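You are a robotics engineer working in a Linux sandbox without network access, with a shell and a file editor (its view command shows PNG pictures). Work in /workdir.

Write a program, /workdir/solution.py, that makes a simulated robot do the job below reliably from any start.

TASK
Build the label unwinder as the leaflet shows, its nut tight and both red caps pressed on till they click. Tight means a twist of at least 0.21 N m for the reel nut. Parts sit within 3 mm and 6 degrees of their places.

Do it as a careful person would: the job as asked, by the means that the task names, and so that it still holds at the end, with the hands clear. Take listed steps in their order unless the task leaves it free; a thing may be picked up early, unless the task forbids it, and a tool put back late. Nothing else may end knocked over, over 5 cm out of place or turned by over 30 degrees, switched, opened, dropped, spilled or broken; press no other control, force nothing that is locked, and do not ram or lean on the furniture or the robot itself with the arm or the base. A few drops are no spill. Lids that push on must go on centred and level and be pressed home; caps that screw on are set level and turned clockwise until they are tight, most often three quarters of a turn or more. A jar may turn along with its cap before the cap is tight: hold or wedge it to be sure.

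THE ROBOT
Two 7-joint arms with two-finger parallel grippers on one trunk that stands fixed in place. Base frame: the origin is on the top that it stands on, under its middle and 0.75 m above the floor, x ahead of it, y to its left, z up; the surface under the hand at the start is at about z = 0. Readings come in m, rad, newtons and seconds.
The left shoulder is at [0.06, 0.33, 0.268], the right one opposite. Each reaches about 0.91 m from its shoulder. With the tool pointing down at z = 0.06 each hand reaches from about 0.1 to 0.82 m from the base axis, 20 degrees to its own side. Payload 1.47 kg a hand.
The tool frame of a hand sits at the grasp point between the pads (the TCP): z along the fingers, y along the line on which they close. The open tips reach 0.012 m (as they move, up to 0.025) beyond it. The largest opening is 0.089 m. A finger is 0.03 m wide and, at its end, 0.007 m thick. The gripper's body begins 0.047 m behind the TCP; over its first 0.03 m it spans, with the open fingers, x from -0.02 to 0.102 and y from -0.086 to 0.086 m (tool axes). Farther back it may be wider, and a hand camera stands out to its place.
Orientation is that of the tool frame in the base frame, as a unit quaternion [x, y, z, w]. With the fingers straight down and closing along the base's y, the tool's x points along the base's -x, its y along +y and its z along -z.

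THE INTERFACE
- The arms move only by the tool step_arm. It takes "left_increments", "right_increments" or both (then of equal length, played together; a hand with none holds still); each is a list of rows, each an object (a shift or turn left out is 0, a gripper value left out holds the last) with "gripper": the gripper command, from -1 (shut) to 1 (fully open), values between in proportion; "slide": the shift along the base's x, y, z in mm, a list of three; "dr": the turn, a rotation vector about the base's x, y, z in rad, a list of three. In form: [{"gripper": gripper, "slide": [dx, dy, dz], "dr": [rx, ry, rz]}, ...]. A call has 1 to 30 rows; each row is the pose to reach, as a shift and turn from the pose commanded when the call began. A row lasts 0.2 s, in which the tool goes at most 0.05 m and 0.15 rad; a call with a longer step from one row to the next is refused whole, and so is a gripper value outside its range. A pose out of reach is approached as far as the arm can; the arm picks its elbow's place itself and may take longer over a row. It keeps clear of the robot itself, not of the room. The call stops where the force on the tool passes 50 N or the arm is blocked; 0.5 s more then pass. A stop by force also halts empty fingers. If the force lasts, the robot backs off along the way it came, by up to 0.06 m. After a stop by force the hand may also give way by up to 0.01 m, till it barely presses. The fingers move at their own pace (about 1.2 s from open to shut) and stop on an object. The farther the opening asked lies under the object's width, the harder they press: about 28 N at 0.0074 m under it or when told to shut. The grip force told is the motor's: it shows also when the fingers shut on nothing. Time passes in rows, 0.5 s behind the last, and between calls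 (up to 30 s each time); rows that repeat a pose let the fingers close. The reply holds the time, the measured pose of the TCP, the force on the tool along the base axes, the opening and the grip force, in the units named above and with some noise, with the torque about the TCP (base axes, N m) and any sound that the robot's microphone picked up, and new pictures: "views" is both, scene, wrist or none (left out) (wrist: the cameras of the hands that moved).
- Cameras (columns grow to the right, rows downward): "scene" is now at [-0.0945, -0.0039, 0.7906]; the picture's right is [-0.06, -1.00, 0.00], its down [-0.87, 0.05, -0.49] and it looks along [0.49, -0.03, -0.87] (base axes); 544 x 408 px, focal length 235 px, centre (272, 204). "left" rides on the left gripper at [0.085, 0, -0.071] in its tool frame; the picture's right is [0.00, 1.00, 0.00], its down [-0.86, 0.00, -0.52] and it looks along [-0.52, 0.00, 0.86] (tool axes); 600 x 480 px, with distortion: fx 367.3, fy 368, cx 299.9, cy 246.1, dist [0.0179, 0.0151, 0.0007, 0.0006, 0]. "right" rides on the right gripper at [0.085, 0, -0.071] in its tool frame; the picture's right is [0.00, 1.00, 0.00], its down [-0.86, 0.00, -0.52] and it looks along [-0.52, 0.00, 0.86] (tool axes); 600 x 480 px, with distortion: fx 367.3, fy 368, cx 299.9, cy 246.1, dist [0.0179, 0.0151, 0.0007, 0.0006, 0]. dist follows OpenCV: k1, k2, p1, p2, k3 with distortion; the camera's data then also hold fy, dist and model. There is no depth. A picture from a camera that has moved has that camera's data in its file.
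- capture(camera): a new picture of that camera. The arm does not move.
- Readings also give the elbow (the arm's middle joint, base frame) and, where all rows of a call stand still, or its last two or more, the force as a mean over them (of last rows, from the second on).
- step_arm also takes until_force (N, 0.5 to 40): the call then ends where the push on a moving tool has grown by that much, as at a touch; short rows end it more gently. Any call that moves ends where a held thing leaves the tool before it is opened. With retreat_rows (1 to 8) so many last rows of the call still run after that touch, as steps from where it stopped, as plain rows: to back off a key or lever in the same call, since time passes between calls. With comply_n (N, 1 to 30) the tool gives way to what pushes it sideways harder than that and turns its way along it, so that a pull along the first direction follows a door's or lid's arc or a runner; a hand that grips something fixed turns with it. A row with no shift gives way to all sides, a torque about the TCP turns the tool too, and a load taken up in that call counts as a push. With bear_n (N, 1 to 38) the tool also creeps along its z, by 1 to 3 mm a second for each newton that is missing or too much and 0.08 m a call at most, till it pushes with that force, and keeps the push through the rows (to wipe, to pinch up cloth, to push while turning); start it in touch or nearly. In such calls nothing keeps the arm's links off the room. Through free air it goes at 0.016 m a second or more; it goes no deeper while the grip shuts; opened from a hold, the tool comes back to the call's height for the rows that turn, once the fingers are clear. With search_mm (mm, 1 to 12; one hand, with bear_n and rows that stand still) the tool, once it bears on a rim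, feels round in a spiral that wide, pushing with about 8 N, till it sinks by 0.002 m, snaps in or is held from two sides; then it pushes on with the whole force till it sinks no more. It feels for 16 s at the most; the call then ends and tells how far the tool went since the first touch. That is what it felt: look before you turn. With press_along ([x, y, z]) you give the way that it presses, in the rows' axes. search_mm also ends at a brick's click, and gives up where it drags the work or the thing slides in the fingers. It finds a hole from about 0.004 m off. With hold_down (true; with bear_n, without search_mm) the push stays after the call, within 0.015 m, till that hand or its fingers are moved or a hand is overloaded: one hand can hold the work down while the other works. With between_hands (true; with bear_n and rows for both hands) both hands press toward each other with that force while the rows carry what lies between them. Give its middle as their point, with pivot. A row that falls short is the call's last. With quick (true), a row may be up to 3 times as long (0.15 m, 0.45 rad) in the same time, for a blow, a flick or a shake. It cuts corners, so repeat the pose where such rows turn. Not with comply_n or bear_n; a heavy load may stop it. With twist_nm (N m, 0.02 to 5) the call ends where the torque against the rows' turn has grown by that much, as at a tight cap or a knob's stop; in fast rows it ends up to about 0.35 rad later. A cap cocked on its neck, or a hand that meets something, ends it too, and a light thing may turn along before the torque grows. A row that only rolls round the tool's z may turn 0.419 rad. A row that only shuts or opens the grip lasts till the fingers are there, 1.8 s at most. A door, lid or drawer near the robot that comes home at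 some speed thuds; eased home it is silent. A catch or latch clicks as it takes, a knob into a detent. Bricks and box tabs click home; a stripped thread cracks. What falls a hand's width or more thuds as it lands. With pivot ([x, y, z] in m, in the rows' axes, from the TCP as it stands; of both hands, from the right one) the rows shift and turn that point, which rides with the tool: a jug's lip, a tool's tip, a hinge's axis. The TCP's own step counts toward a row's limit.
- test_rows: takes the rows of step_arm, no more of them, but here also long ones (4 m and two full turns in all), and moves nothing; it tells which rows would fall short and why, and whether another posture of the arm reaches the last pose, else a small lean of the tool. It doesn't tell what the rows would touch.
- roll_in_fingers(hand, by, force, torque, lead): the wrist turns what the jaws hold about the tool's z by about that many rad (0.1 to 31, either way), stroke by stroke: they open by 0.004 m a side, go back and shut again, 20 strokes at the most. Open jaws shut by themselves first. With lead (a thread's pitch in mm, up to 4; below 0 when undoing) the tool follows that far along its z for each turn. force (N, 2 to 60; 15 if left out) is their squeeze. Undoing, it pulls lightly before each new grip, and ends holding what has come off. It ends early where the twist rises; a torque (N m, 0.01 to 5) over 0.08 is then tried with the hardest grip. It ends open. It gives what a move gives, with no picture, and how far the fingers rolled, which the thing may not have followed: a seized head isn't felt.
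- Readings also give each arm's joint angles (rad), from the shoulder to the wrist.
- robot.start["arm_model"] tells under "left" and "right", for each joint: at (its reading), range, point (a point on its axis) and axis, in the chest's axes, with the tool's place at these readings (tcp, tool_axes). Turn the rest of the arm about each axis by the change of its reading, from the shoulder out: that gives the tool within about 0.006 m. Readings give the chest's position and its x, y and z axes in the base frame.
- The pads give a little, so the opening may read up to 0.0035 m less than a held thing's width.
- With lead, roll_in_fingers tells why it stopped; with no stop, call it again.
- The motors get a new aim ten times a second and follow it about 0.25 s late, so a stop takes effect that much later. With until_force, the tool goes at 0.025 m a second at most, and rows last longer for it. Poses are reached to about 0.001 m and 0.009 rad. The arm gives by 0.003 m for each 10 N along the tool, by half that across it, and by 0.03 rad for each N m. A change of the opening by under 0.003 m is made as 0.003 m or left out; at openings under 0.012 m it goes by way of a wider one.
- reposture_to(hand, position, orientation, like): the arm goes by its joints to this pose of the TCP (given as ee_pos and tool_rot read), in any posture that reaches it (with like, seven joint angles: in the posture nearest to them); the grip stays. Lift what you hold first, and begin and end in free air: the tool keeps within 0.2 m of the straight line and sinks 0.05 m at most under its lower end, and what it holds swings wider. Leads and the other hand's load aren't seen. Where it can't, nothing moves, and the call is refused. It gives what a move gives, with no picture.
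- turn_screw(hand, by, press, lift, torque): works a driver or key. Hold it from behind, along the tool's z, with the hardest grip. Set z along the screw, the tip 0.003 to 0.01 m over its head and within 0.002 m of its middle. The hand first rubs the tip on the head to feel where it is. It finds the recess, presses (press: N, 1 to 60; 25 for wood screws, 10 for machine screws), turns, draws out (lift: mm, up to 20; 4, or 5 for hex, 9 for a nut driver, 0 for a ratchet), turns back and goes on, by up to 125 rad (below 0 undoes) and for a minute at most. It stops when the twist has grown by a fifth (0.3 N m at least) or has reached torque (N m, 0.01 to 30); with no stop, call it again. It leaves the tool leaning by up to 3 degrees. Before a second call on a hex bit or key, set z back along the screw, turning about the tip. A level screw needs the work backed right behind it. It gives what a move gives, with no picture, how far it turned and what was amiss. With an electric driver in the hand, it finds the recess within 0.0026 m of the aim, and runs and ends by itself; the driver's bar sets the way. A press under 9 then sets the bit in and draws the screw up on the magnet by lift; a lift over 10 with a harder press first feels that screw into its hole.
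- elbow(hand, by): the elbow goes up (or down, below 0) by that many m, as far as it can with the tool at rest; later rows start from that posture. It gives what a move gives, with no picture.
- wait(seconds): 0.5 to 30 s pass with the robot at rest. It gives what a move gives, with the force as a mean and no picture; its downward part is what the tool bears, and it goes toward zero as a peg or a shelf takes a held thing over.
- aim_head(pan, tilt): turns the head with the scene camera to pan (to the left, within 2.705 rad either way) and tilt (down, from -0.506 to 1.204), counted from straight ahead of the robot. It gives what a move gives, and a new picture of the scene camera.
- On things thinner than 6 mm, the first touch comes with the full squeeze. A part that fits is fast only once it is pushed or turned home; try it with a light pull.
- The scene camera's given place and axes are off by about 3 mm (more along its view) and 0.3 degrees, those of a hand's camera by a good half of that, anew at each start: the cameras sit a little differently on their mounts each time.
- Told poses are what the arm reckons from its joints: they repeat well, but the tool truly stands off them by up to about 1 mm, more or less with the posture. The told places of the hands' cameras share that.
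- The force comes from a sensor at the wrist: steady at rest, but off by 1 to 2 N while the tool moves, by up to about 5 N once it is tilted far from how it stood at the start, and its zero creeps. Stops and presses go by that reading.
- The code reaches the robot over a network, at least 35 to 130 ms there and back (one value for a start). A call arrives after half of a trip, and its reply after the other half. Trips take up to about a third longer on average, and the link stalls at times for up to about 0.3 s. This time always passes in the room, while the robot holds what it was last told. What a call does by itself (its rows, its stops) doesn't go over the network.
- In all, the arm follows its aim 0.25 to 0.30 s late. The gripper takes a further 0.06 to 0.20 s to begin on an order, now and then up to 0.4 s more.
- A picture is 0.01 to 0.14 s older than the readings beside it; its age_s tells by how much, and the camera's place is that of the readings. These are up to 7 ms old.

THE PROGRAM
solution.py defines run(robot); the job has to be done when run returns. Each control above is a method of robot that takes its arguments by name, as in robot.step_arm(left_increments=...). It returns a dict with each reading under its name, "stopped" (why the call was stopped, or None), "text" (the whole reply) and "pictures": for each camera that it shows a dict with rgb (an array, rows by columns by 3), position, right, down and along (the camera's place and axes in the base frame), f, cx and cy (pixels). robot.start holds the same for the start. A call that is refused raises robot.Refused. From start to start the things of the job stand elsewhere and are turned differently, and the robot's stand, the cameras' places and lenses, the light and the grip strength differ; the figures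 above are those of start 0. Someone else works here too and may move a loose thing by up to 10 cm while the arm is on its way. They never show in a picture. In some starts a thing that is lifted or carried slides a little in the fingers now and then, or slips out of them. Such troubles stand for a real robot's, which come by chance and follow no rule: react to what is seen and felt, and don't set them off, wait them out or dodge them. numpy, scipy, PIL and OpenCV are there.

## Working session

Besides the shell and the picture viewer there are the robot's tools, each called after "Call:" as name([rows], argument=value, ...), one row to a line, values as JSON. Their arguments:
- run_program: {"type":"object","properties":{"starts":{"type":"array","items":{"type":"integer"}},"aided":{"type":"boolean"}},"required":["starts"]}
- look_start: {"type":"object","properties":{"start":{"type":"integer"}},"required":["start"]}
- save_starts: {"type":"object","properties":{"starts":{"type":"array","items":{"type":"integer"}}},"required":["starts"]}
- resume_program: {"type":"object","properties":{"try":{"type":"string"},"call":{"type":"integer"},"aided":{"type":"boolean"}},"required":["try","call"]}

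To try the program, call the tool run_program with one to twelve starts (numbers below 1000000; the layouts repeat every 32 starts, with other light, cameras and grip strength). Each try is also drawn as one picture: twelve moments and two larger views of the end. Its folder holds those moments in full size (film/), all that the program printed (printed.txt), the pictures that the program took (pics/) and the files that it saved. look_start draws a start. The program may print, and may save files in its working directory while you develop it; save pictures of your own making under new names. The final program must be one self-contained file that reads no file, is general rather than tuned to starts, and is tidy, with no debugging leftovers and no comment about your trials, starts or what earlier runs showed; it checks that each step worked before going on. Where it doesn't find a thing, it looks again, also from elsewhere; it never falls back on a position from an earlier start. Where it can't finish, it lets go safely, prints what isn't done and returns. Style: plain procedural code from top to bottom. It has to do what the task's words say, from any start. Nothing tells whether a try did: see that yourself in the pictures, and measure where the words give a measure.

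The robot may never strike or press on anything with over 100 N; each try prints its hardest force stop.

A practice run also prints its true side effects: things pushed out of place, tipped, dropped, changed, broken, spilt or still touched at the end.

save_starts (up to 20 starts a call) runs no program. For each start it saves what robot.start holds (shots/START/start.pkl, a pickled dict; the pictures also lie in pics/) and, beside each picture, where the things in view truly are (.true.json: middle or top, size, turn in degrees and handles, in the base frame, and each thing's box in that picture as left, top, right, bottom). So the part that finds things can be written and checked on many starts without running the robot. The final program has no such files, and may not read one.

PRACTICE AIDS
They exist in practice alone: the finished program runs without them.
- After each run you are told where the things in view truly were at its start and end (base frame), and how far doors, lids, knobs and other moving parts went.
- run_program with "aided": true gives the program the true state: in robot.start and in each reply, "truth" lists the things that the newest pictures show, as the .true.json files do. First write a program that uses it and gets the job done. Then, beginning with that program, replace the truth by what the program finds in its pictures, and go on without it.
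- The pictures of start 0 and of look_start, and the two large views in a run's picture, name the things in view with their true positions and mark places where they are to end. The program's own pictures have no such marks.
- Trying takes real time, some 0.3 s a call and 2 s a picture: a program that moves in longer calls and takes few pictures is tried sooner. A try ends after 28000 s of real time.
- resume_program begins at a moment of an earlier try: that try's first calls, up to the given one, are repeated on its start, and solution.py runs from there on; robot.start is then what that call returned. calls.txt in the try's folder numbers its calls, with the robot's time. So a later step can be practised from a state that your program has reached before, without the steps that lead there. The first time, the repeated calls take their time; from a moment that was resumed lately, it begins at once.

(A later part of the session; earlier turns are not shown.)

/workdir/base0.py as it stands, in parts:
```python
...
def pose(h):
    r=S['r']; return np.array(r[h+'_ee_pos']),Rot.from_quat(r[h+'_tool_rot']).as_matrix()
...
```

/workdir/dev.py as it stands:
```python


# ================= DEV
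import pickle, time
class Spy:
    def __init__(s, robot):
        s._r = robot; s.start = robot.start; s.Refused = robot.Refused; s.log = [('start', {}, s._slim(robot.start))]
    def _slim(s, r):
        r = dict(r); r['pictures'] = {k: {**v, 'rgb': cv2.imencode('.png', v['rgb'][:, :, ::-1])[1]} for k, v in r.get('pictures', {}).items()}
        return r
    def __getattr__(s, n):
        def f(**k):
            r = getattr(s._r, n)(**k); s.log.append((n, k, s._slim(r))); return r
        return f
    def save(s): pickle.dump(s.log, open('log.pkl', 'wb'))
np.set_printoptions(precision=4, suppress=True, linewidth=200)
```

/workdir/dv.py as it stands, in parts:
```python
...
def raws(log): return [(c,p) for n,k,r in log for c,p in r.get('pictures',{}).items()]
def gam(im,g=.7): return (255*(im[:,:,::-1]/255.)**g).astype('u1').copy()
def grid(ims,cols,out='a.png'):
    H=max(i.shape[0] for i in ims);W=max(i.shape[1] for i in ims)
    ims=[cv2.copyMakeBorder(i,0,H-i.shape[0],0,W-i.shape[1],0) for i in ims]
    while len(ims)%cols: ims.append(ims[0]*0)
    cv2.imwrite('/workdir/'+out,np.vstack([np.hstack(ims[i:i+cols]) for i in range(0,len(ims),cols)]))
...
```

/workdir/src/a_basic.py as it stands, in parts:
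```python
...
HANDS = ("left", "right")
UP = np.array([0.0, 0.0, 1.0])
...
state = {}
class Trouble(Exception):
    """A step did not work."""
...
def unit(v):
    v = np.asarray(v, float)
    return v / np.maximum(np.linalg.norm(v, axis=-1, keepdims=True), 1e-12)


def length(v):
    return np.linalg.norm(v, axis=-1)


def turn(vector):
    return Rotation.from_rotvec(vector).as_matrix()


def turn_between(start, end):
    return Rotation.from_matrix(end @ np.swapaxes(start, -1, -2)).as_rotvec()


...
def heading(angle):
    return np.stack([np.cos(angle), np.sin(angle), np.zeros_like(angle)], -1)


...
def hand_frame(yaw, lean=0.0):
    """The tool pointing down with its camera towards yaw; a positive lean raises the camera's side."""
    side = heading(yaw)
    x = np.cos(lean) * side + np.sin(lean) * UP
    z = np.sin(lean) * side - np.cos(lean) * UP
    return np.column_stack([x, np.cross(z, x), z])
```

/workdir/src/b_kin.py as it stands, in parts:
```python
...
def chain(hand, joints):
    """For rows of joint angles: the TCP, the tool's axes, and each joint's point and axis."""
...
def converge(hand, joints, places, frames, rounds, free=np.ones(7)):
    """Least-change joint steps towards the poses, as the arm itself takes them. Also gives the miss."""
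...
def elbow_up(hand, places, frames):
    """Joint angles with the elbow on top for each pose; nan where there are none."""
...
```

```bash
cd /workdir; python3 - <<'E'
s=open('src/a_basic.py').read()
s+='''

def frame_along(axis):
    """Some frame whose z is the axis (or a frame for each row of axes)."""
    z = unit(axis)
    x = unit(np.cross(np.where(np.abs(z[..., 1:2]) < 0.9, [0.0, 1.0, 0.0], [0.0, 0.0, 1.0]), z))
    return np.stack([x, np.cross(z, x), z], -1)


def box(low, high):
    low, high = np.array(low, float), np.array(high, float)
    return dict(centre=(low + high) / 2, frame=np.eye(3), half=(high - low) / 2, round=False)


def drum(radius, low, high, x=0.0, y=0.0):
    return dict(box([x - radius, y - radius, low], [x + radius, y + radius, high]), round=True)


def rod(start, end, radius):
    start, end = np.array(start, float), np.array(end, float)
    half = np.array([radius, radius, length(end - start) / 2])
    return dict(centre=(start + end) / 2, frame=frame_along(end - start), half=half, round=True)


def placed(solids, place, frame):
    return [dict(s, centre=place + frame @ s["centre"], frame=frame @ s["frame"]) for s in solids]


def distance_to(points, solids):
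    """The distance of each point from the nearest solid, negative inside."""
    nearest = np.full(points.shape[:-1], 1.0)
    for solid in solids:
        local = np.abs((points - solid["centre"]) @ solid["frame"])
        if solid["round"]:
            local = np.stack([np.hypot(local[..., 0], local[..., 1]), local[..., 2]], -1) - solid["half"][1:]
        else:
            local = local - solid["half"]
        nearest = np.minimum(nearest, length(np.maximum(local, 0)) + np.minimum(local.max(-1), 0))
    return nearest


def hidden(eye, points, solids, shrink=0.0003):
    """Whether a solid stands between the eye and each point."""
    blocked = np.zeros(np.broadcast_shapes(np.shape(eye), points.shape)[:-1], bool)
    for solid in solids:
        half = solid["half"] - shrink
        start = (eye - solid["centre"]) @ solid["frame"]
        ray = (points - eye) @ solid["frame"] + 1e-12
        first, second = (-half - start) / ray, (half - start) / ray
        enter, leave = np.minimum(first, second).max(-1), np.maximum(first, second).min(-1)
        if solid["round"]:
            a = np.sum(ray[..., :2] ** 2, -1)
            b = np.sum(ray[..., :2] * start[..., :2], -1)
            root = np.sqrt(np.maximum(b * b - a * (np.sum(start[..., :2] ** 2, -1) - half[0] ** 2), 0))
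            enter, leave = np.maximum(enter, (-b - root) / a), np.minimum(leave, (-b + root) / a)
        blocked |= (enter < leave) & (enter < 1) & (leave > 0)
    return blocked
'''
open('src/a_basic.py','w').write(s)
E
cat > src/b_shapes.py <<'E'


# ---------------------------------------------------------------- the things of the job (m, in their own axes)

BOARD_TOP = 0.008
BASE_TOP = 0.012
SPINDLE = np.array([-0.050, 0.0, 0.108])
PINS = np.array([[0.060, -0.021, 0.082], [0.035, 0.033, 0.082]])
SLOT = np.array([0.100, 0.031, 0.030])
PLATE_IN_RACK = np.array([0.060, 0.040, 0.038])
LEAFLET_SLOPE = np.arctan2(0.265, 0.185)

SHAPES = {
    "bush": [drum(0.016, -0.006, 0.006)],
    "disc": [drum(0.048, -0.0105, -0.0075), drum(0.012, -0.0075, 0.0105)],
    "roll": [drum(0.028, -0.021, 0.021)],
    "nut": [drum(0.009, -0.008, -0.003), drum(0.0138, -0.003, 0.008)],
    "roller": [drum(0.010, -0.0275, 0.0275)],
    "cap": [drum(0.008, -0.008, 0.008)],
    "plate": [box([-0.002, -0.022, -0.030], [0.002, 0.022, 0.030])],
    "base": [box([-0.115, -0.065, 0], [0.115, 0.065, BASE_TOP]),
             drum(0.004, BASE_TOP, SPINDLE[2], *SPINDLE[:2]),
             drum(0.003, BASE_TOP, PINS[0, 2], *PINS[0, :2]),
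             drum(0.003, BASE_TOP, PINS[1, 2], *PINS[1, :2]),
             box(SLOT - [0.007, 0.027, SLOT[2] - BASE_TOP], SLOT + [0.007, 0.027, 0])],
    "reel board": [box([-0.120, -0.095, 0], [0.120, 0.095, BOARD_TOP])],
    "guide board": [box([-0.090, -0.075, 0], [0.090, 0.075, BOARD_TOP]),
                    drum(0.0025, BOARD_TOP, 0.023, -0.055, 0.040),
                    drum(0.0025, BOARD_TOP, 0.023, 0.0, 0.040),
                    box([0.051, 0.014, BOARD_TOP], [0.069, 0.066, 0.024])],
    "leaflet": placed([box([-0.21, 0, -0.16], [0.21, 0.323, 0])], np.zeros(3), turn([LEAFLET_SLOPE, 0, 0])),
}

TABLE = box([-2, -2, -1], [2, 2, 0])
SHOULDERS = {"left": np.array([0.06, 0.33, 0.268]), "right": np.array([0.06, -0.33, 0.268])}
TRUNK = [drum(0.053, 0, 0.08), box([-0.11, -0.026, 0.075], [0.072, 0.026, 0.11]),
         rod([0, 0, 0.11], [-0.12, 0, 0.78], 0.022), box([-0.17, -0.07, 0.72], [-0.05, 0.07, 0.85]),
         drum(0.065, 0, 0.30, *SHOULDERS["left"][:2]), drum(0.065, 0, 0.30, *SHOULDERS["right"][:2])]


def thing(kind, place, frame, **more):
    return dict(kind=kind, place=np.array(place, float), frame=frame, **more)


def body(item):
    return placed(SHAPES[item["kind"]], item["place"], item["frame"])


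def point_of(item, local):
    return item["place"] + item["frame"] @ local


def known(kind):
    return [item for item in state["things"] if item["kind"] == kind]


def bodies(skip=()):
    return [s for item in state["things"] if not any(item is other for other in skip) for s in body(item)]


def walls():
    """The room closes in behind the leaflet and to the right of the work."""
    for leaflet in known("leaflet"):
        def local(point):
            return (point - leaflet["place"]) @ leaflet["frame"]
        back = max(0.17, local(SHOULDERS["left"])[1] + 0.125)
        right = max([local(SHOULDERS["right"])[0] + 0.24] + [local(t["place"])[0] + 0.13 for t in state["things"]])
        return placed([box([-2, back, 0], [2, 2, 2]), box([right, -2, 0], [2, 2, 2])],
                      leaflet["place"], leaflet["frame"])
    return []
E
git mv 2>/dev/null; mv src/b_kin.py src/c_kin.py
cat >> src/c_kin.py <<'E'


def comfortable(joints, wrist_room=0.0):
    """Postures well inside the joints' ranges, where the elbow has no cause to swing out."""
    low = np.array([-2.8, -1.25, -2.8, 0.65, -2.6, 0.15, -2.85 + wrist_room])
    high = np.array([2.8, 1.7, 2.8, 3.07, 2.6, 2.9, 2.85 - wrist_room])
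    return np.all((joints > low) & (joints < high), -1)


def tip_reach(opening):
    """How far the fingertips stand out beyond the TCP; they move on an arc."""
    return np.sqrt(0.055 ** 2 - (opening / 2 - 0.010) ** 2) - 0.030


def hand_balls(opening):
    """The hand as balls in the tool's axes: rows of x, y, z and radius."""
    tip, half = tip_reach(opening), opening / 2
    finger = [[x, half + 0.0035, tip - z, 0.0035] for x in np.linspace(-0.0115, 0.0115, 5) for z in (0.0035, 0.0085)]
    finger += [[x, half + y, tip - 0.001, 0.001] for x in (-0.014, 0.014) for y in (0.001, 0.006)]
    finger += [[x, half + 0.007, tip - z, 0.007] for x in (-0.008, 0, 0.008) for z in (0.016, 0.024, 0.032, 0.040)]
    knuckle = np.array([0, half + 0.012, tip - 0.053, 0.015])
    link = np.array([0, 0.038 + 0.82 * half, -0.054 - 0.7 * half, 0.015])
    finger += [knuckle, (knuckle + link) / 2, link, [0, 0.033, -0.069, 0.022], [0, 0.016, -0.10, 0.04]]
    middle = [[0, 0, -0.069, 0.022], [0.04, 0, -0.072, 0.024], [0.08, 0, -0.074, 0.026],
              [0, 0, -0.14, 0.05], [0, 0, -0.19, 0.05], [0, 0, -0.247, 0.055]]
    return np.vstack([finger, np.array(finger) * [1, -1, 1, 1], middle])


def skin(kind):
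    """Points on the outside of a part, in its own axes."""
    points = []
    for solid in SHAPES[kind]:
        if solid["round"]:
            ring = heading(np.linspace(0, 2 * np.pi, 8 + int(solid["half"][0] / 0.002), endpoint=False))
        else:
            ring = np.array([[x, y, 0] for x in (-1, 1) for y in np.linspace(-1, 1, 5)])
        for level in np.linspace(-1, 1, 2 + int(solid["half"][2] / 0.006)):
            points.append(solid["centre"] + (ring + level * UP) * solid["half"])
    return np.vstack(points)


def load_balls(load):
    """A held part, whose place and frame are given in the tool's axes, as balls without size."""
    points = load["place"] + skin(load["kind"]) @ load["frame"].T
    return np.column_stack([points, np.zeros(len(points))])


def carried_balls(hand):
    balls = hand_balls(state["reading"][hand + "_opening"])
    load = state["load"][hand]
    return np.vstack([balls, load_balls(load)]) if load else balls


def balls_gap(places, frames, balls, solids):
    centres = places[..., None, :] + balls[:, :3] @ np.swapaxes(frames, -1, -2)
    return (distance_to(centres, solids) - balls[:, 3]).min(-1)


def obstacles(hand, skip=()):
    """All that this hand must keep off: the table, the things, the walls, the trunk and the other arm."""
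    other = HANDS[hand == "left"]
    tcp, rot, points, _ = (value[0] for value in chain(other, joints_of(other)))
    motor = tcp - 0.28 * rot[:, 2]
    arm = [rod(points[1], points[3], 0.09), rod(points[3], points[5], 0.09), rod(motor, tcp, 0.09)]
    return [TABLE] + bodies(skip) + walls() + TRUNK + arm


def arm_gap(hand, joints, balls, solids):
    """The least distance of arm, hand and load from the solids, for each row of joint angles."""
    tcp, rot, points, _ = chain(hand, joints)
    elbow, wrist = points[:, 3], points[:, 5]
    links = np.stack([elbow + share * (wrist - elbow) for share in (0, 0.25, 0.5, 0.75, 1)], 1)
    gap = (distance_to(links, solids) - [0.10, 0.10, 0.085, 0.07, 0.065]).min(-1)
    return np.minimum(gap, balls_gap(tcp, rot, balls, solids))


def postures(hand, places, frames, balls, solids, wrist_room=0.0):
    """The elbow-up posture for each pose and its gap from the solids; the gap is -1 where there is none."""
    joints = elbow_up(hand, places, frames)
    gaps = np.full(len(joints), -1.0)
    fine = comfortable(joints, wrist_room)
    if fine.any():
        gaps[fine] = arm_gap(hand, joints[fine], balls, solids)
    return joints, gaps
E
cat > src/d_move.py <<'E'


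# ---------------------------------------------------------------- moving

FULL_OPENING = 0.0887
PARKED = np.array([0.7, -0.18, 0.0, 0.95, 0.0, np.pi - 0.77])


def command(name, **arguments):
    reply = getattr(state["robot"], name)(**arguments)
    if "left_ee_pos" in reply:
        state["reading"] = reply
    return reply


def joints_of(hand):
    return np.array(state["reading"][hand + "_joint angles"])


def pose_of(hand):
    reading = state["reading"]
    return np.array(reading[hand + "_ee_pos"]), Rotation.from_quat(reading[hand + "_tool_rot"]).as_matrix()


def opening_of(hand):
    return state["reading"][hand + "_opening"]


def play(hand, rows, **options):
    return command("step_arm", **{hand + "_increments": rows}, **options)


def shift(hand, offset, spin=(0, 0, 0), step=0.03, rest=0, **options):
    """Moves the tool by an offset and a turn, in rows of at most `step`, with some rows at rest behind them."""
    count = int(np.clip(np.ceil(max(length(offset) / step, length(spin) / 0.12)), 1, 30 - rest))
    shares = np.minimum(np.arange(1, count + rest + 1) / count, 1)
    rows = [dict(slide=(1000 * share * np.array(offset)).tolist(), dr=(share * np.array(spin)).tolist())
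            for share in shares]
    return play(hand, rows, **options)


def glide(hand, place, frame, **options):
    """Moves the tool straight to a pose."""
    now, facing = pose_of(hand)
    return shift(hand, place - now, turn_between(facing, frame), **options)


def set_opening(hand, opening):
    return play(hand, [dict(gripper=float(np.clip(2 * opening / FULL_OPENING - 1, -1, 1)))])


def raised(hand, joints, height):
    tcp, rot, _, _ = chain(hand, joints)
    return converge(hand, joints, tcp + max(0, height - tcp[0, 2]) * UP, rot, 8)[0][0]


def route(hand, goal):
    """Postures to pass through on the way to the goal, so that nothing is touched; None if there is no way."""
    start, balls, solids = joints_of(hand), carried_balls(hand), obstacles(hand)
    ends = arm_gap(hand, np.array([start, goal]), balls, solids)
    low = chain(hand, np.array([start, goal]))[0][:, 2]
    ways = [[]]
    for height in (low.max() + 0.001, low.max() + 0.05, 0.2, 0.27, 0.35):
        over_start, over_goal = raised(hand, start, height), raised(hand, goal, height)
        ways += [[over_start], [over_goal], [over_start, over_goal]]
    high = np.append(PARKED, goal[6])
    ways += [[high], [raised(hand, start, 0.25), high], [high, raised(hand, goal, 0.25)],
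             [raised(hand, start, 0.25), high, raised(hand, goal, 0.25)]]
    for way in ways:
        stops = [start] + way + [goal]
        path = np.vstack([np.linspace(a, b, 4 + int(np.abs(b - a).max() / 0.04)) for a, b in zip(stops, stops[1:])])
        tcp = chain(hand, path)[0]
        leeway = np.minimum(ends[0] + 0.2 * length(tcp - tcp[0]), ends[1] + 0.2 * length(tcp - tcp[-1]))
        if all(map(comfortable, way)) and np.all(arm_gap(hand, path, balls, solids) > np.minimum(leeway - 0.003, 0.02)):
            return way + [goal]
    return None


def swing(hand, goal):
    """Goes by the joints straight to a posture, in two halves if the tool's path bulges."""
    start = joints_of(hand)
    tcp, rot, _, _ = chain(hand, np.linspace(start, goal, 9))
    if np.abs(goal - start).max() < 0.01:
        return
    if length(tcp - np.linspace(tcp[0], tcp[-1], 9)).max() > 0.15 or tcp[:, 2].min() < tcp[[0, -1], 2].min() - 0.035:
        swing(hand, (start + goal) / 2)
    reply = command("reposture_to", hand=hand, position=tcp[-1].tolist(),
                    orientation=Rotation.from_matrix(rot[-1]).as_quat().tolist(), like=goal.tolist())
    if reply["stopped"] or length(pose_of(hand)[0] - tcp[-1]) > 0.01:
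        raise Trouble(f"the {hand} arm did not get through: {reply['stopped']}")


def travel(hand, goal):
    way = route(hand, goal)
    if way is None:
        raise Trouble(f"no clear way for the {hand} arm")
    for stop in way:
        swing(hand, stop)


def park(hand):
    """Folds the arm upright, out of the other arm's way and out of the head's view."""
    if np.abs(joints_of(hand)[:6] - PARKED).max() > 0.15:
        travel(hand, np.append(PARKED, np.clip(joints_of(hand)[6], -2.7, 2.7)))
E
cat > src/e_look.py <<'E'


# ---------------------------------------------------------------- looking

CAMERA = np.array([0.085, 0.0, -0.071])


def viewpoints(hand, target, distance, slant, skip=()):
    """Postures from which the hand's camera sees the target, `slant` off the tool's z; each with its cost."""
    options = [(yaw, lean, stretch) for yaw in np.arange(24) * np.pi / 12
               for lean in (0, 0.25, -0.25) for stretch in (1, 1.25, 1.6)]
    frames = np.array([hand_frame(yaw, lean) for yaw, lean, _ in options])
    _, leans, stretches = np.transpose(options)
    sights = frames @ [-np.sin(slant), 0, np.cos(slant)]
    eyes = target - distance * stretches[:, None] * sights
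    joints, gaps = postures(hand, eyes - frames @ CAMERA, frames, carried_balls(hand), obstacles(hand))
    costs = 2 * np.abs(leans) + 2.5 * (stretches - 1) + 0.12 * np.abs(joints - joints_of(hand)).max(1)
    around = target + np.vstack([np.zeros(3), 0.008 * heading(np.arange(4) * np.pi / 2)])
    costs += 3 * hidden(eyes[:, None], around, bodies(skip) + TRUNK).mean(1)
    return joints, sights, np.where(gaps > 0.015, costs, np.inf)


def look_at(hand, target, distance, slant, unlike=(), skip=()):
    """Takes a picture of the target, from another side than the pictures in `unlike`."""
    joints, sights, costs = viewpoints(hand, target, distance, slant, skip)
    for picture in unlike:
        apart = length(sights - unit(target - picture["position"]))
        costs = costs + 4 * np.maximum(0, 1 - apart / (1.5 * np.sin(max(slant, 0.3))))
    for index in np.argsort(costs)[:12]:
        if np.isfinite(costs[index]) and route(hand, joints[index]):
            travel(hand, joints[index])
            return snap(hand)
    raise Trouble(f"the {hand} hand finds no place to look from")


def snap(camera):
    return command("capture", camera=camera)["pictures"][camera]
E
cat > collect.py <<'E'
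NAMES={'unwinder base':'base','reel disc':'disc','pickup label roll':'roll','brass bush':'bush','guide roller':'roller','peel plate':'plate','reel nut':'nut','pin cap':'cap','reel board':'reel board','guide board':'guide board','unwinder leaflet':'leaflet'}
def absorb(r):
    for t in r.get('truth',[]):
        k=NAMES.get(t['name'])
        if not k: continue
        F=turn([0,0,np.radians(t['yaw'])]); c=np.array(t['centre'],float)
        if k in('base','reel board','guide board','leaflet'): c[2]=0
        if k=='leaflet': c=c-F[:,1]*.0965
        if not any(length(o['place']-c)<.005 for o in known(k)): state['things'].append(thing(k,c,F,tilt=t['tilt'],yaw=t['yaw']))
def run(robot):
    robot=Spy(robot)
    state.update(robot=robot,reading=robot.start,arm_model=robot.start['arm_model'],chest=np.array(robot.start['chest position']),things=[],load=dict(left=None,right=None))
    tags=[]
    try:
        for h in HANDS: park(h)
        absorb(robot.start); absorb(command('capture',camera='scene')); tags.append('scene')
        def looks(h,item,d,slant,n,z=None):
            pics=[]
            t=item['place'].copy()
            if z is not None: t[2]=z
            for i in range(n):
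                try: pics.append(look_at(h,t,d,slant,pics,[item])); absorb(robot.log[-1][2]); tags.append((item['kind'],t))
                except Trouble as e: print('TROUBLE',item['kind'],e)
        def arm(item,d,slant):
            c={h:np.isfinite(viewpoints(h,item['place'],d,slant,[item])[2][::9]).sum() for h in HANDS}
            return c
        rb=(known('reel board') or [thing('reel board',np.mean([t['place'] for t in known('disc')+known('roll')],0),np.eye(3))])[0]
        base=known('base')[0]
        c=arm(rb,.33,.33); print('reel',c,arm(base,.26,.4)); h='right' if c['right']>=c['left'] else 'left'
        looks(h,rb,.33,.33,2)
        looks(h,base,.26,.4,3,.04)
        for k in('bush','disc','roll'):
            for it in known(k):
                looks(h,it,.18,.45,2)
        if h=='left':
            park(h); looks('right',base,.26,.4,3,.04)
        looks('right',known('guide board')[0],.33,.33,2)
        for k in('nut','roller','cap','plate'):
            for it in known(k): looks('right',it,.18,.5,2)
    finally:
        robot.save(); pickle.dump((tags,state['things']),open('tags.pkl','wb'))
E
cat src/[a-y]_*.py dev.py collect.py > solution.py
```

```text
(no output)
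```

Call:
run_program(starts=[0,26], aided=true)

```text
start 0: the program ran to its end; ended at 88 s after 65 calls; force stops 0; side effects: none; picture: runs/008_start0/film.png
truly, at the start (base frame, m): unwinder base middle [0.323, -0.102, 0.054], turned -4.0 degrees; reel disc middle [0.38, 0.26, 0.019], turned -77.0 degrees; reel disc middle [0.407, 0.143, 0.019], turned -77.0 degrees; pickup label roll middle [0.284, 0.238, 0.029], turned -77.0 degrees; brass bush middle [0.295, 0.31, 0.011], turned 78.0 degrees; guide roller middle [0.437, -0.217, 0.036], turned 65.0 degrees; guide roller middle [0.494, -0.427, 0.009], turned 177.0 degrees; peel plate middle [0.464, -0.363, 0.038], turned -83.0 degrees; reel nut middle [0.405, -0.27, 0.016], turned 76.0 degrees; pin cap middle [0.478, -0.219, 0.016], turned 37.0 degrees; pin cap middle [0.401, -0.228, 0.016], turned -174.0 degrees; reel board middle [0.355, 0.192, 0.004], turned -77.0 degrees; unwinder leaflet middle [0.618, -0.028, 0.133], turned -81.0 degrees; guide board middle [0.417, -0.308, 0.012], turned -83.0 degrees
truly, at the end (base frame, m): unwinder base middle [0.323, -0.102, 0.054], turned -4.0 degrees; reel disc middle [0.38, 0.26, 0.019], turned -77.0 degrees; reel disc middle [0.407, 0.143, 0.019], turned -77.0 degrees; pickup label roll middle [0.284, 0.238, 0.029], turned -77.0 degrees; brass bush middle [0.295, 0.31, 0.011], turned 78.0 degrees; guide roller middle [0.437, -0.217, 0.036], turned 65.0 degrees; guide roller middle [0.494, -0.427, 0.009], turned 177.0 degrees; peel plate middle [0.464, -0.363, 0.038], turned -83.0 degrees; reel nut middle [0.405, -0.27, 0.016], turned 76.0 degrees; pin cap middle [0.478, -0.219, 0.016], turned 37.0 degrees; guide board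 middle [0.417, -0.308, 0.012], turned -83.0 degrees; unwinder leaflet middle [0.618, -0.028, 0.133], turned -81.0 degrees
reel {'left': np.int64(22), 'right': np.int64(21)} {'left': np.int64(22), 'right': np.int64(22)}

start 26: the program ran to its end; ended at 84 s after 58 calls; force stops 0; side effects: none; picture: runs/008_start26/film.png
truly, at the start (base frame, m): unwinder base middle [0.337, -0.138, 0.054], turned 42.0 degrees; reel disc middle [0.144, 0.166, 0.019], turned -48.0 degrees; reel disc middle [0.228, 0.057, 0.019], turned -42.0 degrees; pickup label roll middle [0.072, 0.1, 0.029], turned -48.0 degrees; brass bush middle [0.092, -0.03, 0.006], turned 34.0 degrees; guide roller middle [0.528, -0.274, 0.036], turned 5.0 degrees; guide roller middle [0.581, -0.403, 0.009], turned 39.0 degrees; peel plate middle [0.561, -0.338, 0.038], turned -50.0 degrees; reel nut middle [0.39, -0.333, 0.012], turned -152.0 degrees; pin cap middle [0.599, -0.284, 0.008], turned -61.0 degrees; pin cap middle [0.579, -0.361, 0.016], turned 74.0 degrees; guide board middle [0.492, -0.318, 0.012], turned -50.0 degrees; unwinder leaflet middle [0.504, 0.021, 0.133], turned -50.0 degrees; right window handle middle [0.535, 0.246, 0.527], turned to 0.0 degrees (shut 0.0, open 90.0); reel board middle [0.155, 0.095, 0.004], turned -48.0 degrees
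truly, at the end (base frame, m): unwinder base middle [0.337, -0.138, 0.054], turned 42.0 degrees; reel disc middle [0.144, 0.166, 0.019], turned -48.0 degrees; reel disc middle [0.228, 0.057, 0.019], turned -42.0 degrees; pickup label roll middle [0.072, 0.1, 0.029], turned -48.0 degrees; brass bush middle [0.092, -0.03, 0.006], turned 34.0 degrees; guide roller middle [0.528, -0.274, 0.036], turned 5.0 degrees; guide roller middle [0.581, -0.403, 0.009], turned 39.0 degrees; peel plate middle [0.561, -0.338, 0.038], turned -50.0 degrees; reel nut middle [0.39, -0.333, 0.012], turned -152.0 degrees; pin cap middle [0.599, -0.284, 0.008], turned -61.0 degrees; pin cap middle [0.579, -0.361, 0.016], turned 74.0 degrees; guide board middle [0.492, -0.318, 0.012], turned -50.0 degrees; right window handle middle [0.535, 0.246, 0.527], turned to 0.0 degrees (shut 0.0, open 90.0); unwinder leaflet middle [0.504, 0.021, 0.133], turned -50.0 degrees
truly, parts that move: right window handle turns from 0 (shut) to 90 (open) degrees: 0 at the start, 0 to 0 on the way, 0 at the end
reel {'left': np.int64(22), 'right': np.int64(22)} {'left': np.int64(21), 'right': np.int64(22)}
TROUBLE reel board the right hand finds no place to look from
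TROUBLE reel board the right hand finds no place to look from
```

```bash
cd /workdir
python3 - <<'E'
from dv import *
log=load('/workdir/runs/008_start26'); tags,th=pickle.load(open('runs/008_start26/tags.pkl','rb'))
r=[r for n,k,r in log if n=='reposture_to'][1]
state.update(reading=r,arm_model=log[0][2]['arm_model'],chest=np.array([0,0,.268]),things=th,load=dict(left=None,right=None))
print(joints_of('left'),joints_of('right'),[t['kind'] for t in th])
rb=known('reel board')[0]
j,s,c=viewpoints('right',rb['place'],.33,.33,[rb])
for i in np.argsort(c)[:3]:
    print(j[i],c[i],arm_gap('right',np.linspace(joints_of('right'),j[i],12),carried_balls('right'),obstacles('right')),route('right',j[i]))
P=raws(log)[3:]
grid([cv2.resize(gam(p['rgb']),None,fx=.62,fy=.62,interpolation=cv2.INTER_AREA) for c,p in P],5)
E
```

```text
[ 0.787 -0.185 -0.061  0.956 -0.014  2.367 -2.187] [ 0.651 -0.178  0.033  0.946  0.009  2.374  2.571] ['base', 'disc', 'disc', 'roll', 'bush', 'roller', 'roller', 'plate', 'nut', 'cap', 'cap', 'guide board', 'leaflet', 'reel board']
[ 1.3004 -0.1217  0.      2.1366 -0.      1.1265  1.5621] 0.14969801890987694 [ 0.1658  0.1506  0.1177  0.0853  0.0538  0.0238 -0.004  -0.0281 -0.04   -0.0034  0.0365  0.0772] None
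[ 1.3021 -0.1407  0.      2.1563 -0.      1.1258  1.8256] 0.1497892149019053 [ 0.1658  0.1509  0.1182  0.0861  0.055   0.0253 -0.0019 -0.0253 -0.0374 -0.003   0.037   0.0781] None
[ 1.3072 -0.1584  0.      2.1745 -0.      1.1253  2.0925] 0.14984066983949032 [ 0.1658  0.151   0.1186  0.0867  0.0557  0.0264 -0.0004 -0.023  -0.0349 -0.0023  0.0378  0.0793] None
```

View /workdir/a.png

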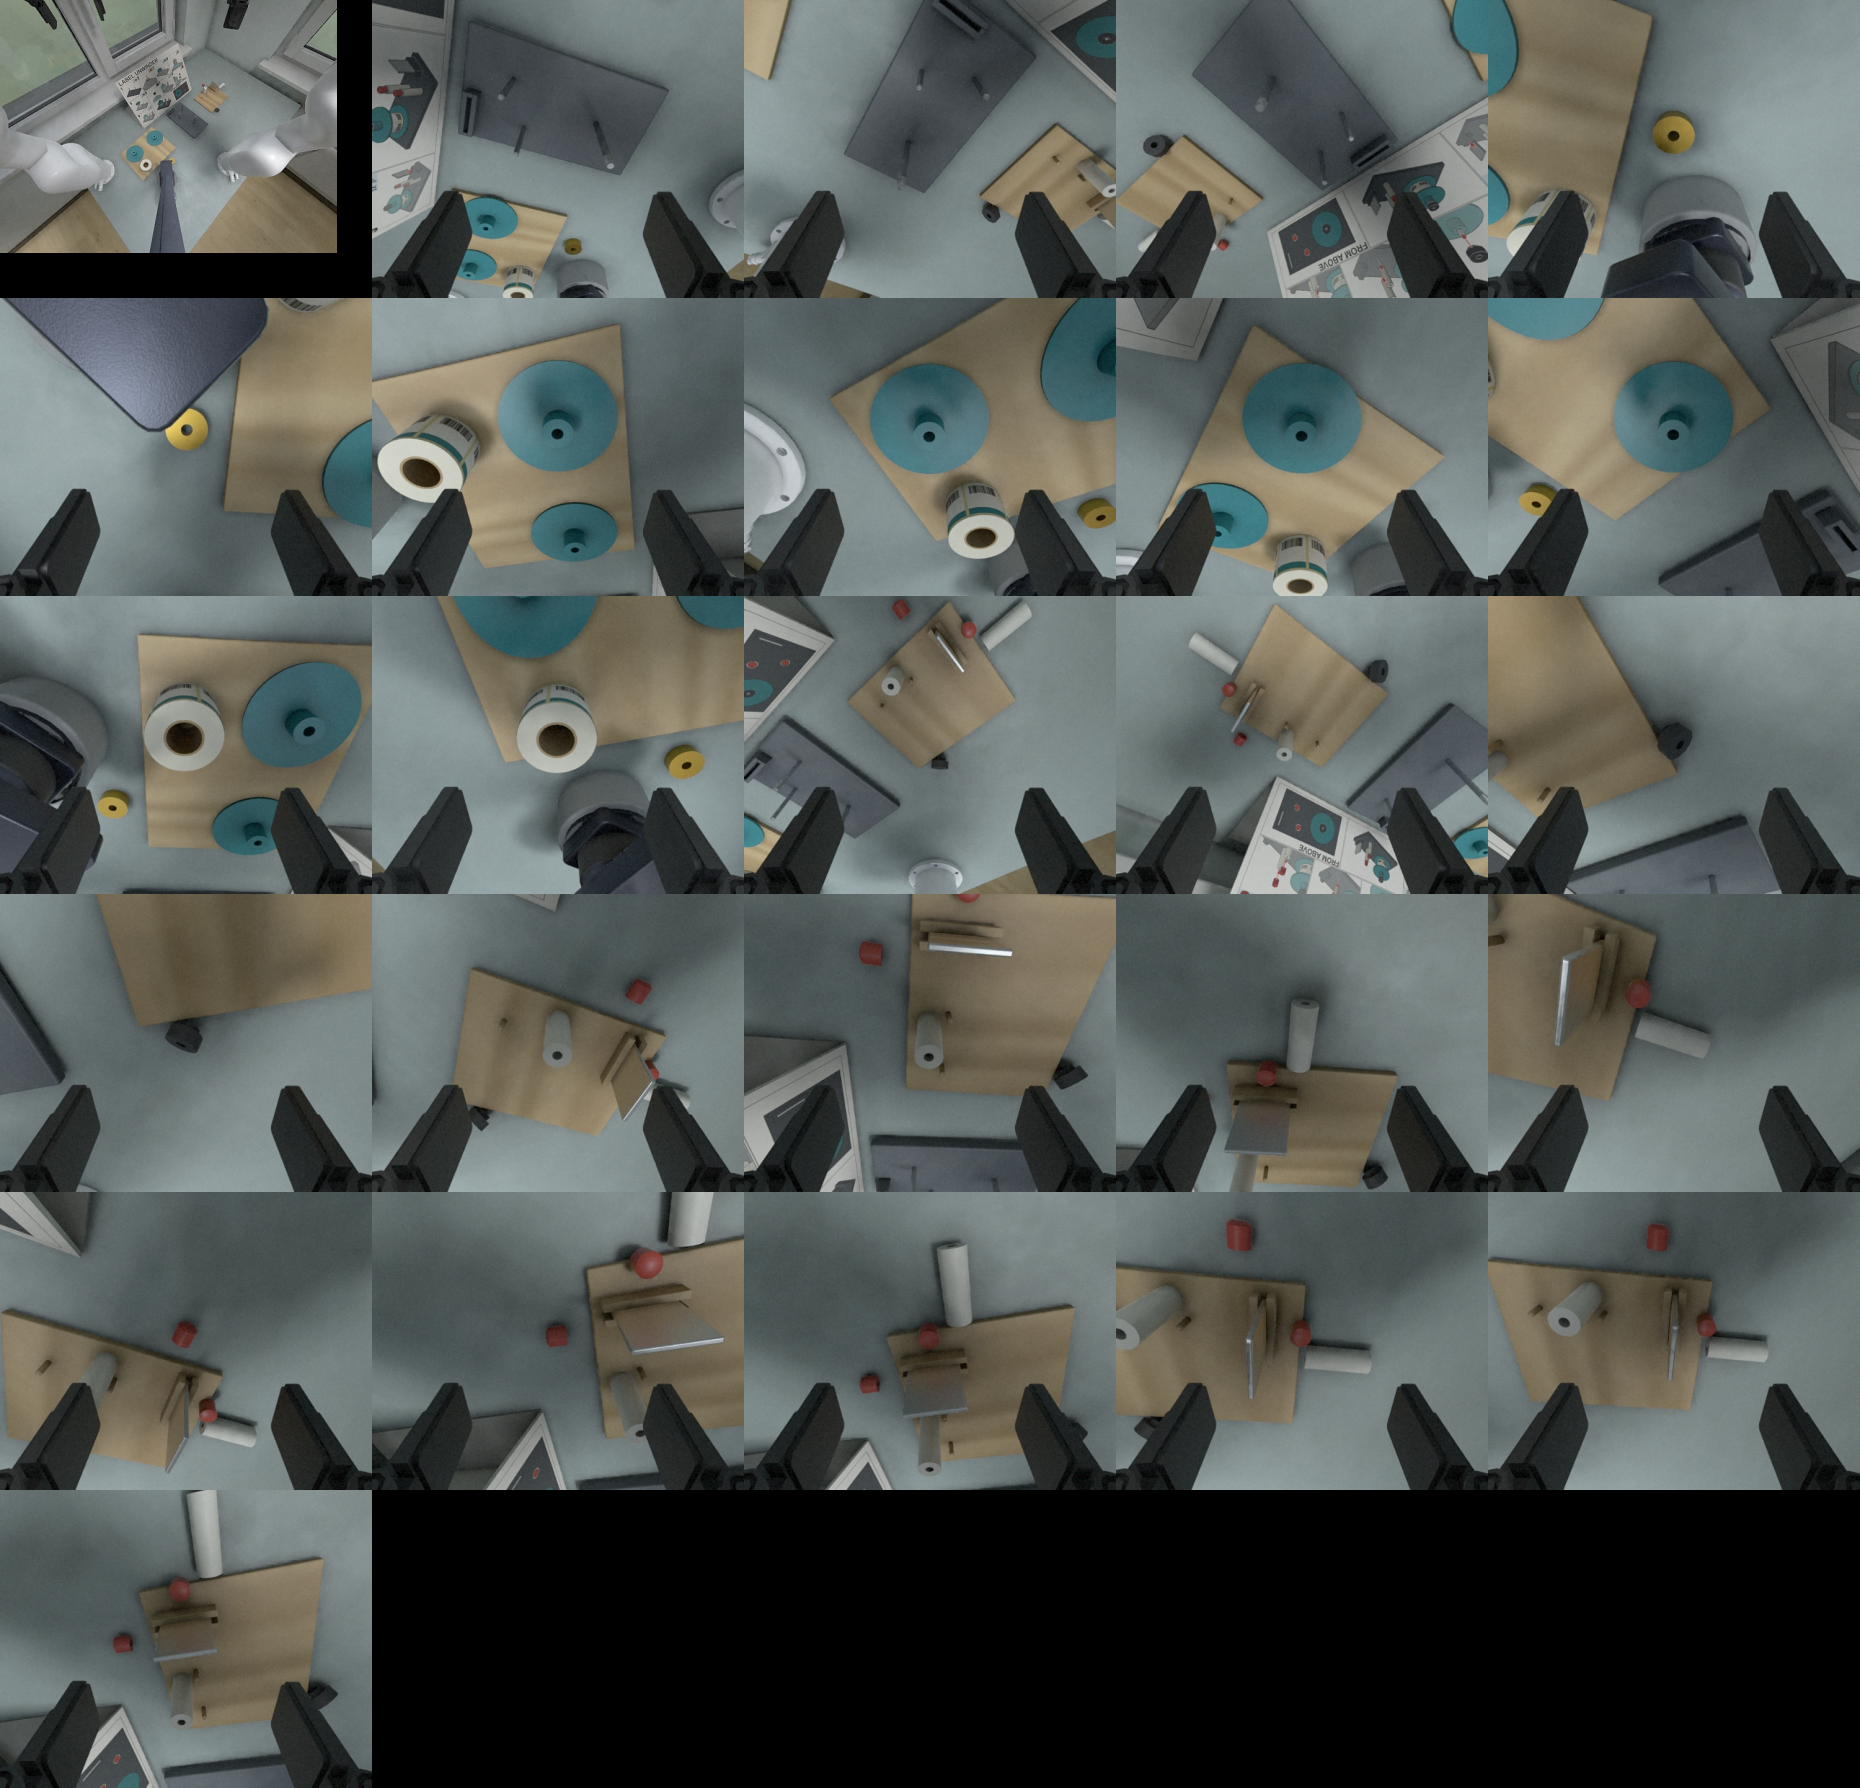

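```bash
cd /workdir; python3 - <<'E'
s=open('src/d_move.py').read()
s=s.replace("PARKED = np.array([0.7, -0.18, 0.0, 0.95, 0.0, np.pi - 0.77])","PARKED = np.array([0.6, -0.18, 0.0, 0.7, 0.0, np.pi - 0.52])")
s=s.replace("""    high = np.append(PARKED, goal[6])
    ways += [[high], [raised(hand, start, 0.25), high], [high, raised(hand, goal, 0.25)],
             [raised(hand, start, 0.25), high, raised(hand, goal, 0.25)]]
""","""    over_start, over_goal = raised(hand, start, 0.25), raised(hand, goal, 0.25)
    for middle in ([0.6, -0.2, 0, 2.1, 0, np.pi - 1.9], [0.1, -0.2, 0, 2.1, 0, np.pi - 1.9], PARKED):
        middle = np.append(middle, (start[6] + goal[6]) / 2)
        ways += [[middle], [over_start, middle], [middle, over_goal], [over_start, middle, over_goal]]
""")
open('src/d_move.py','w').write(s)
E
cat src/[a-y]_*.py dev.py collect.py > solution.py
```

```text
(no output)
```

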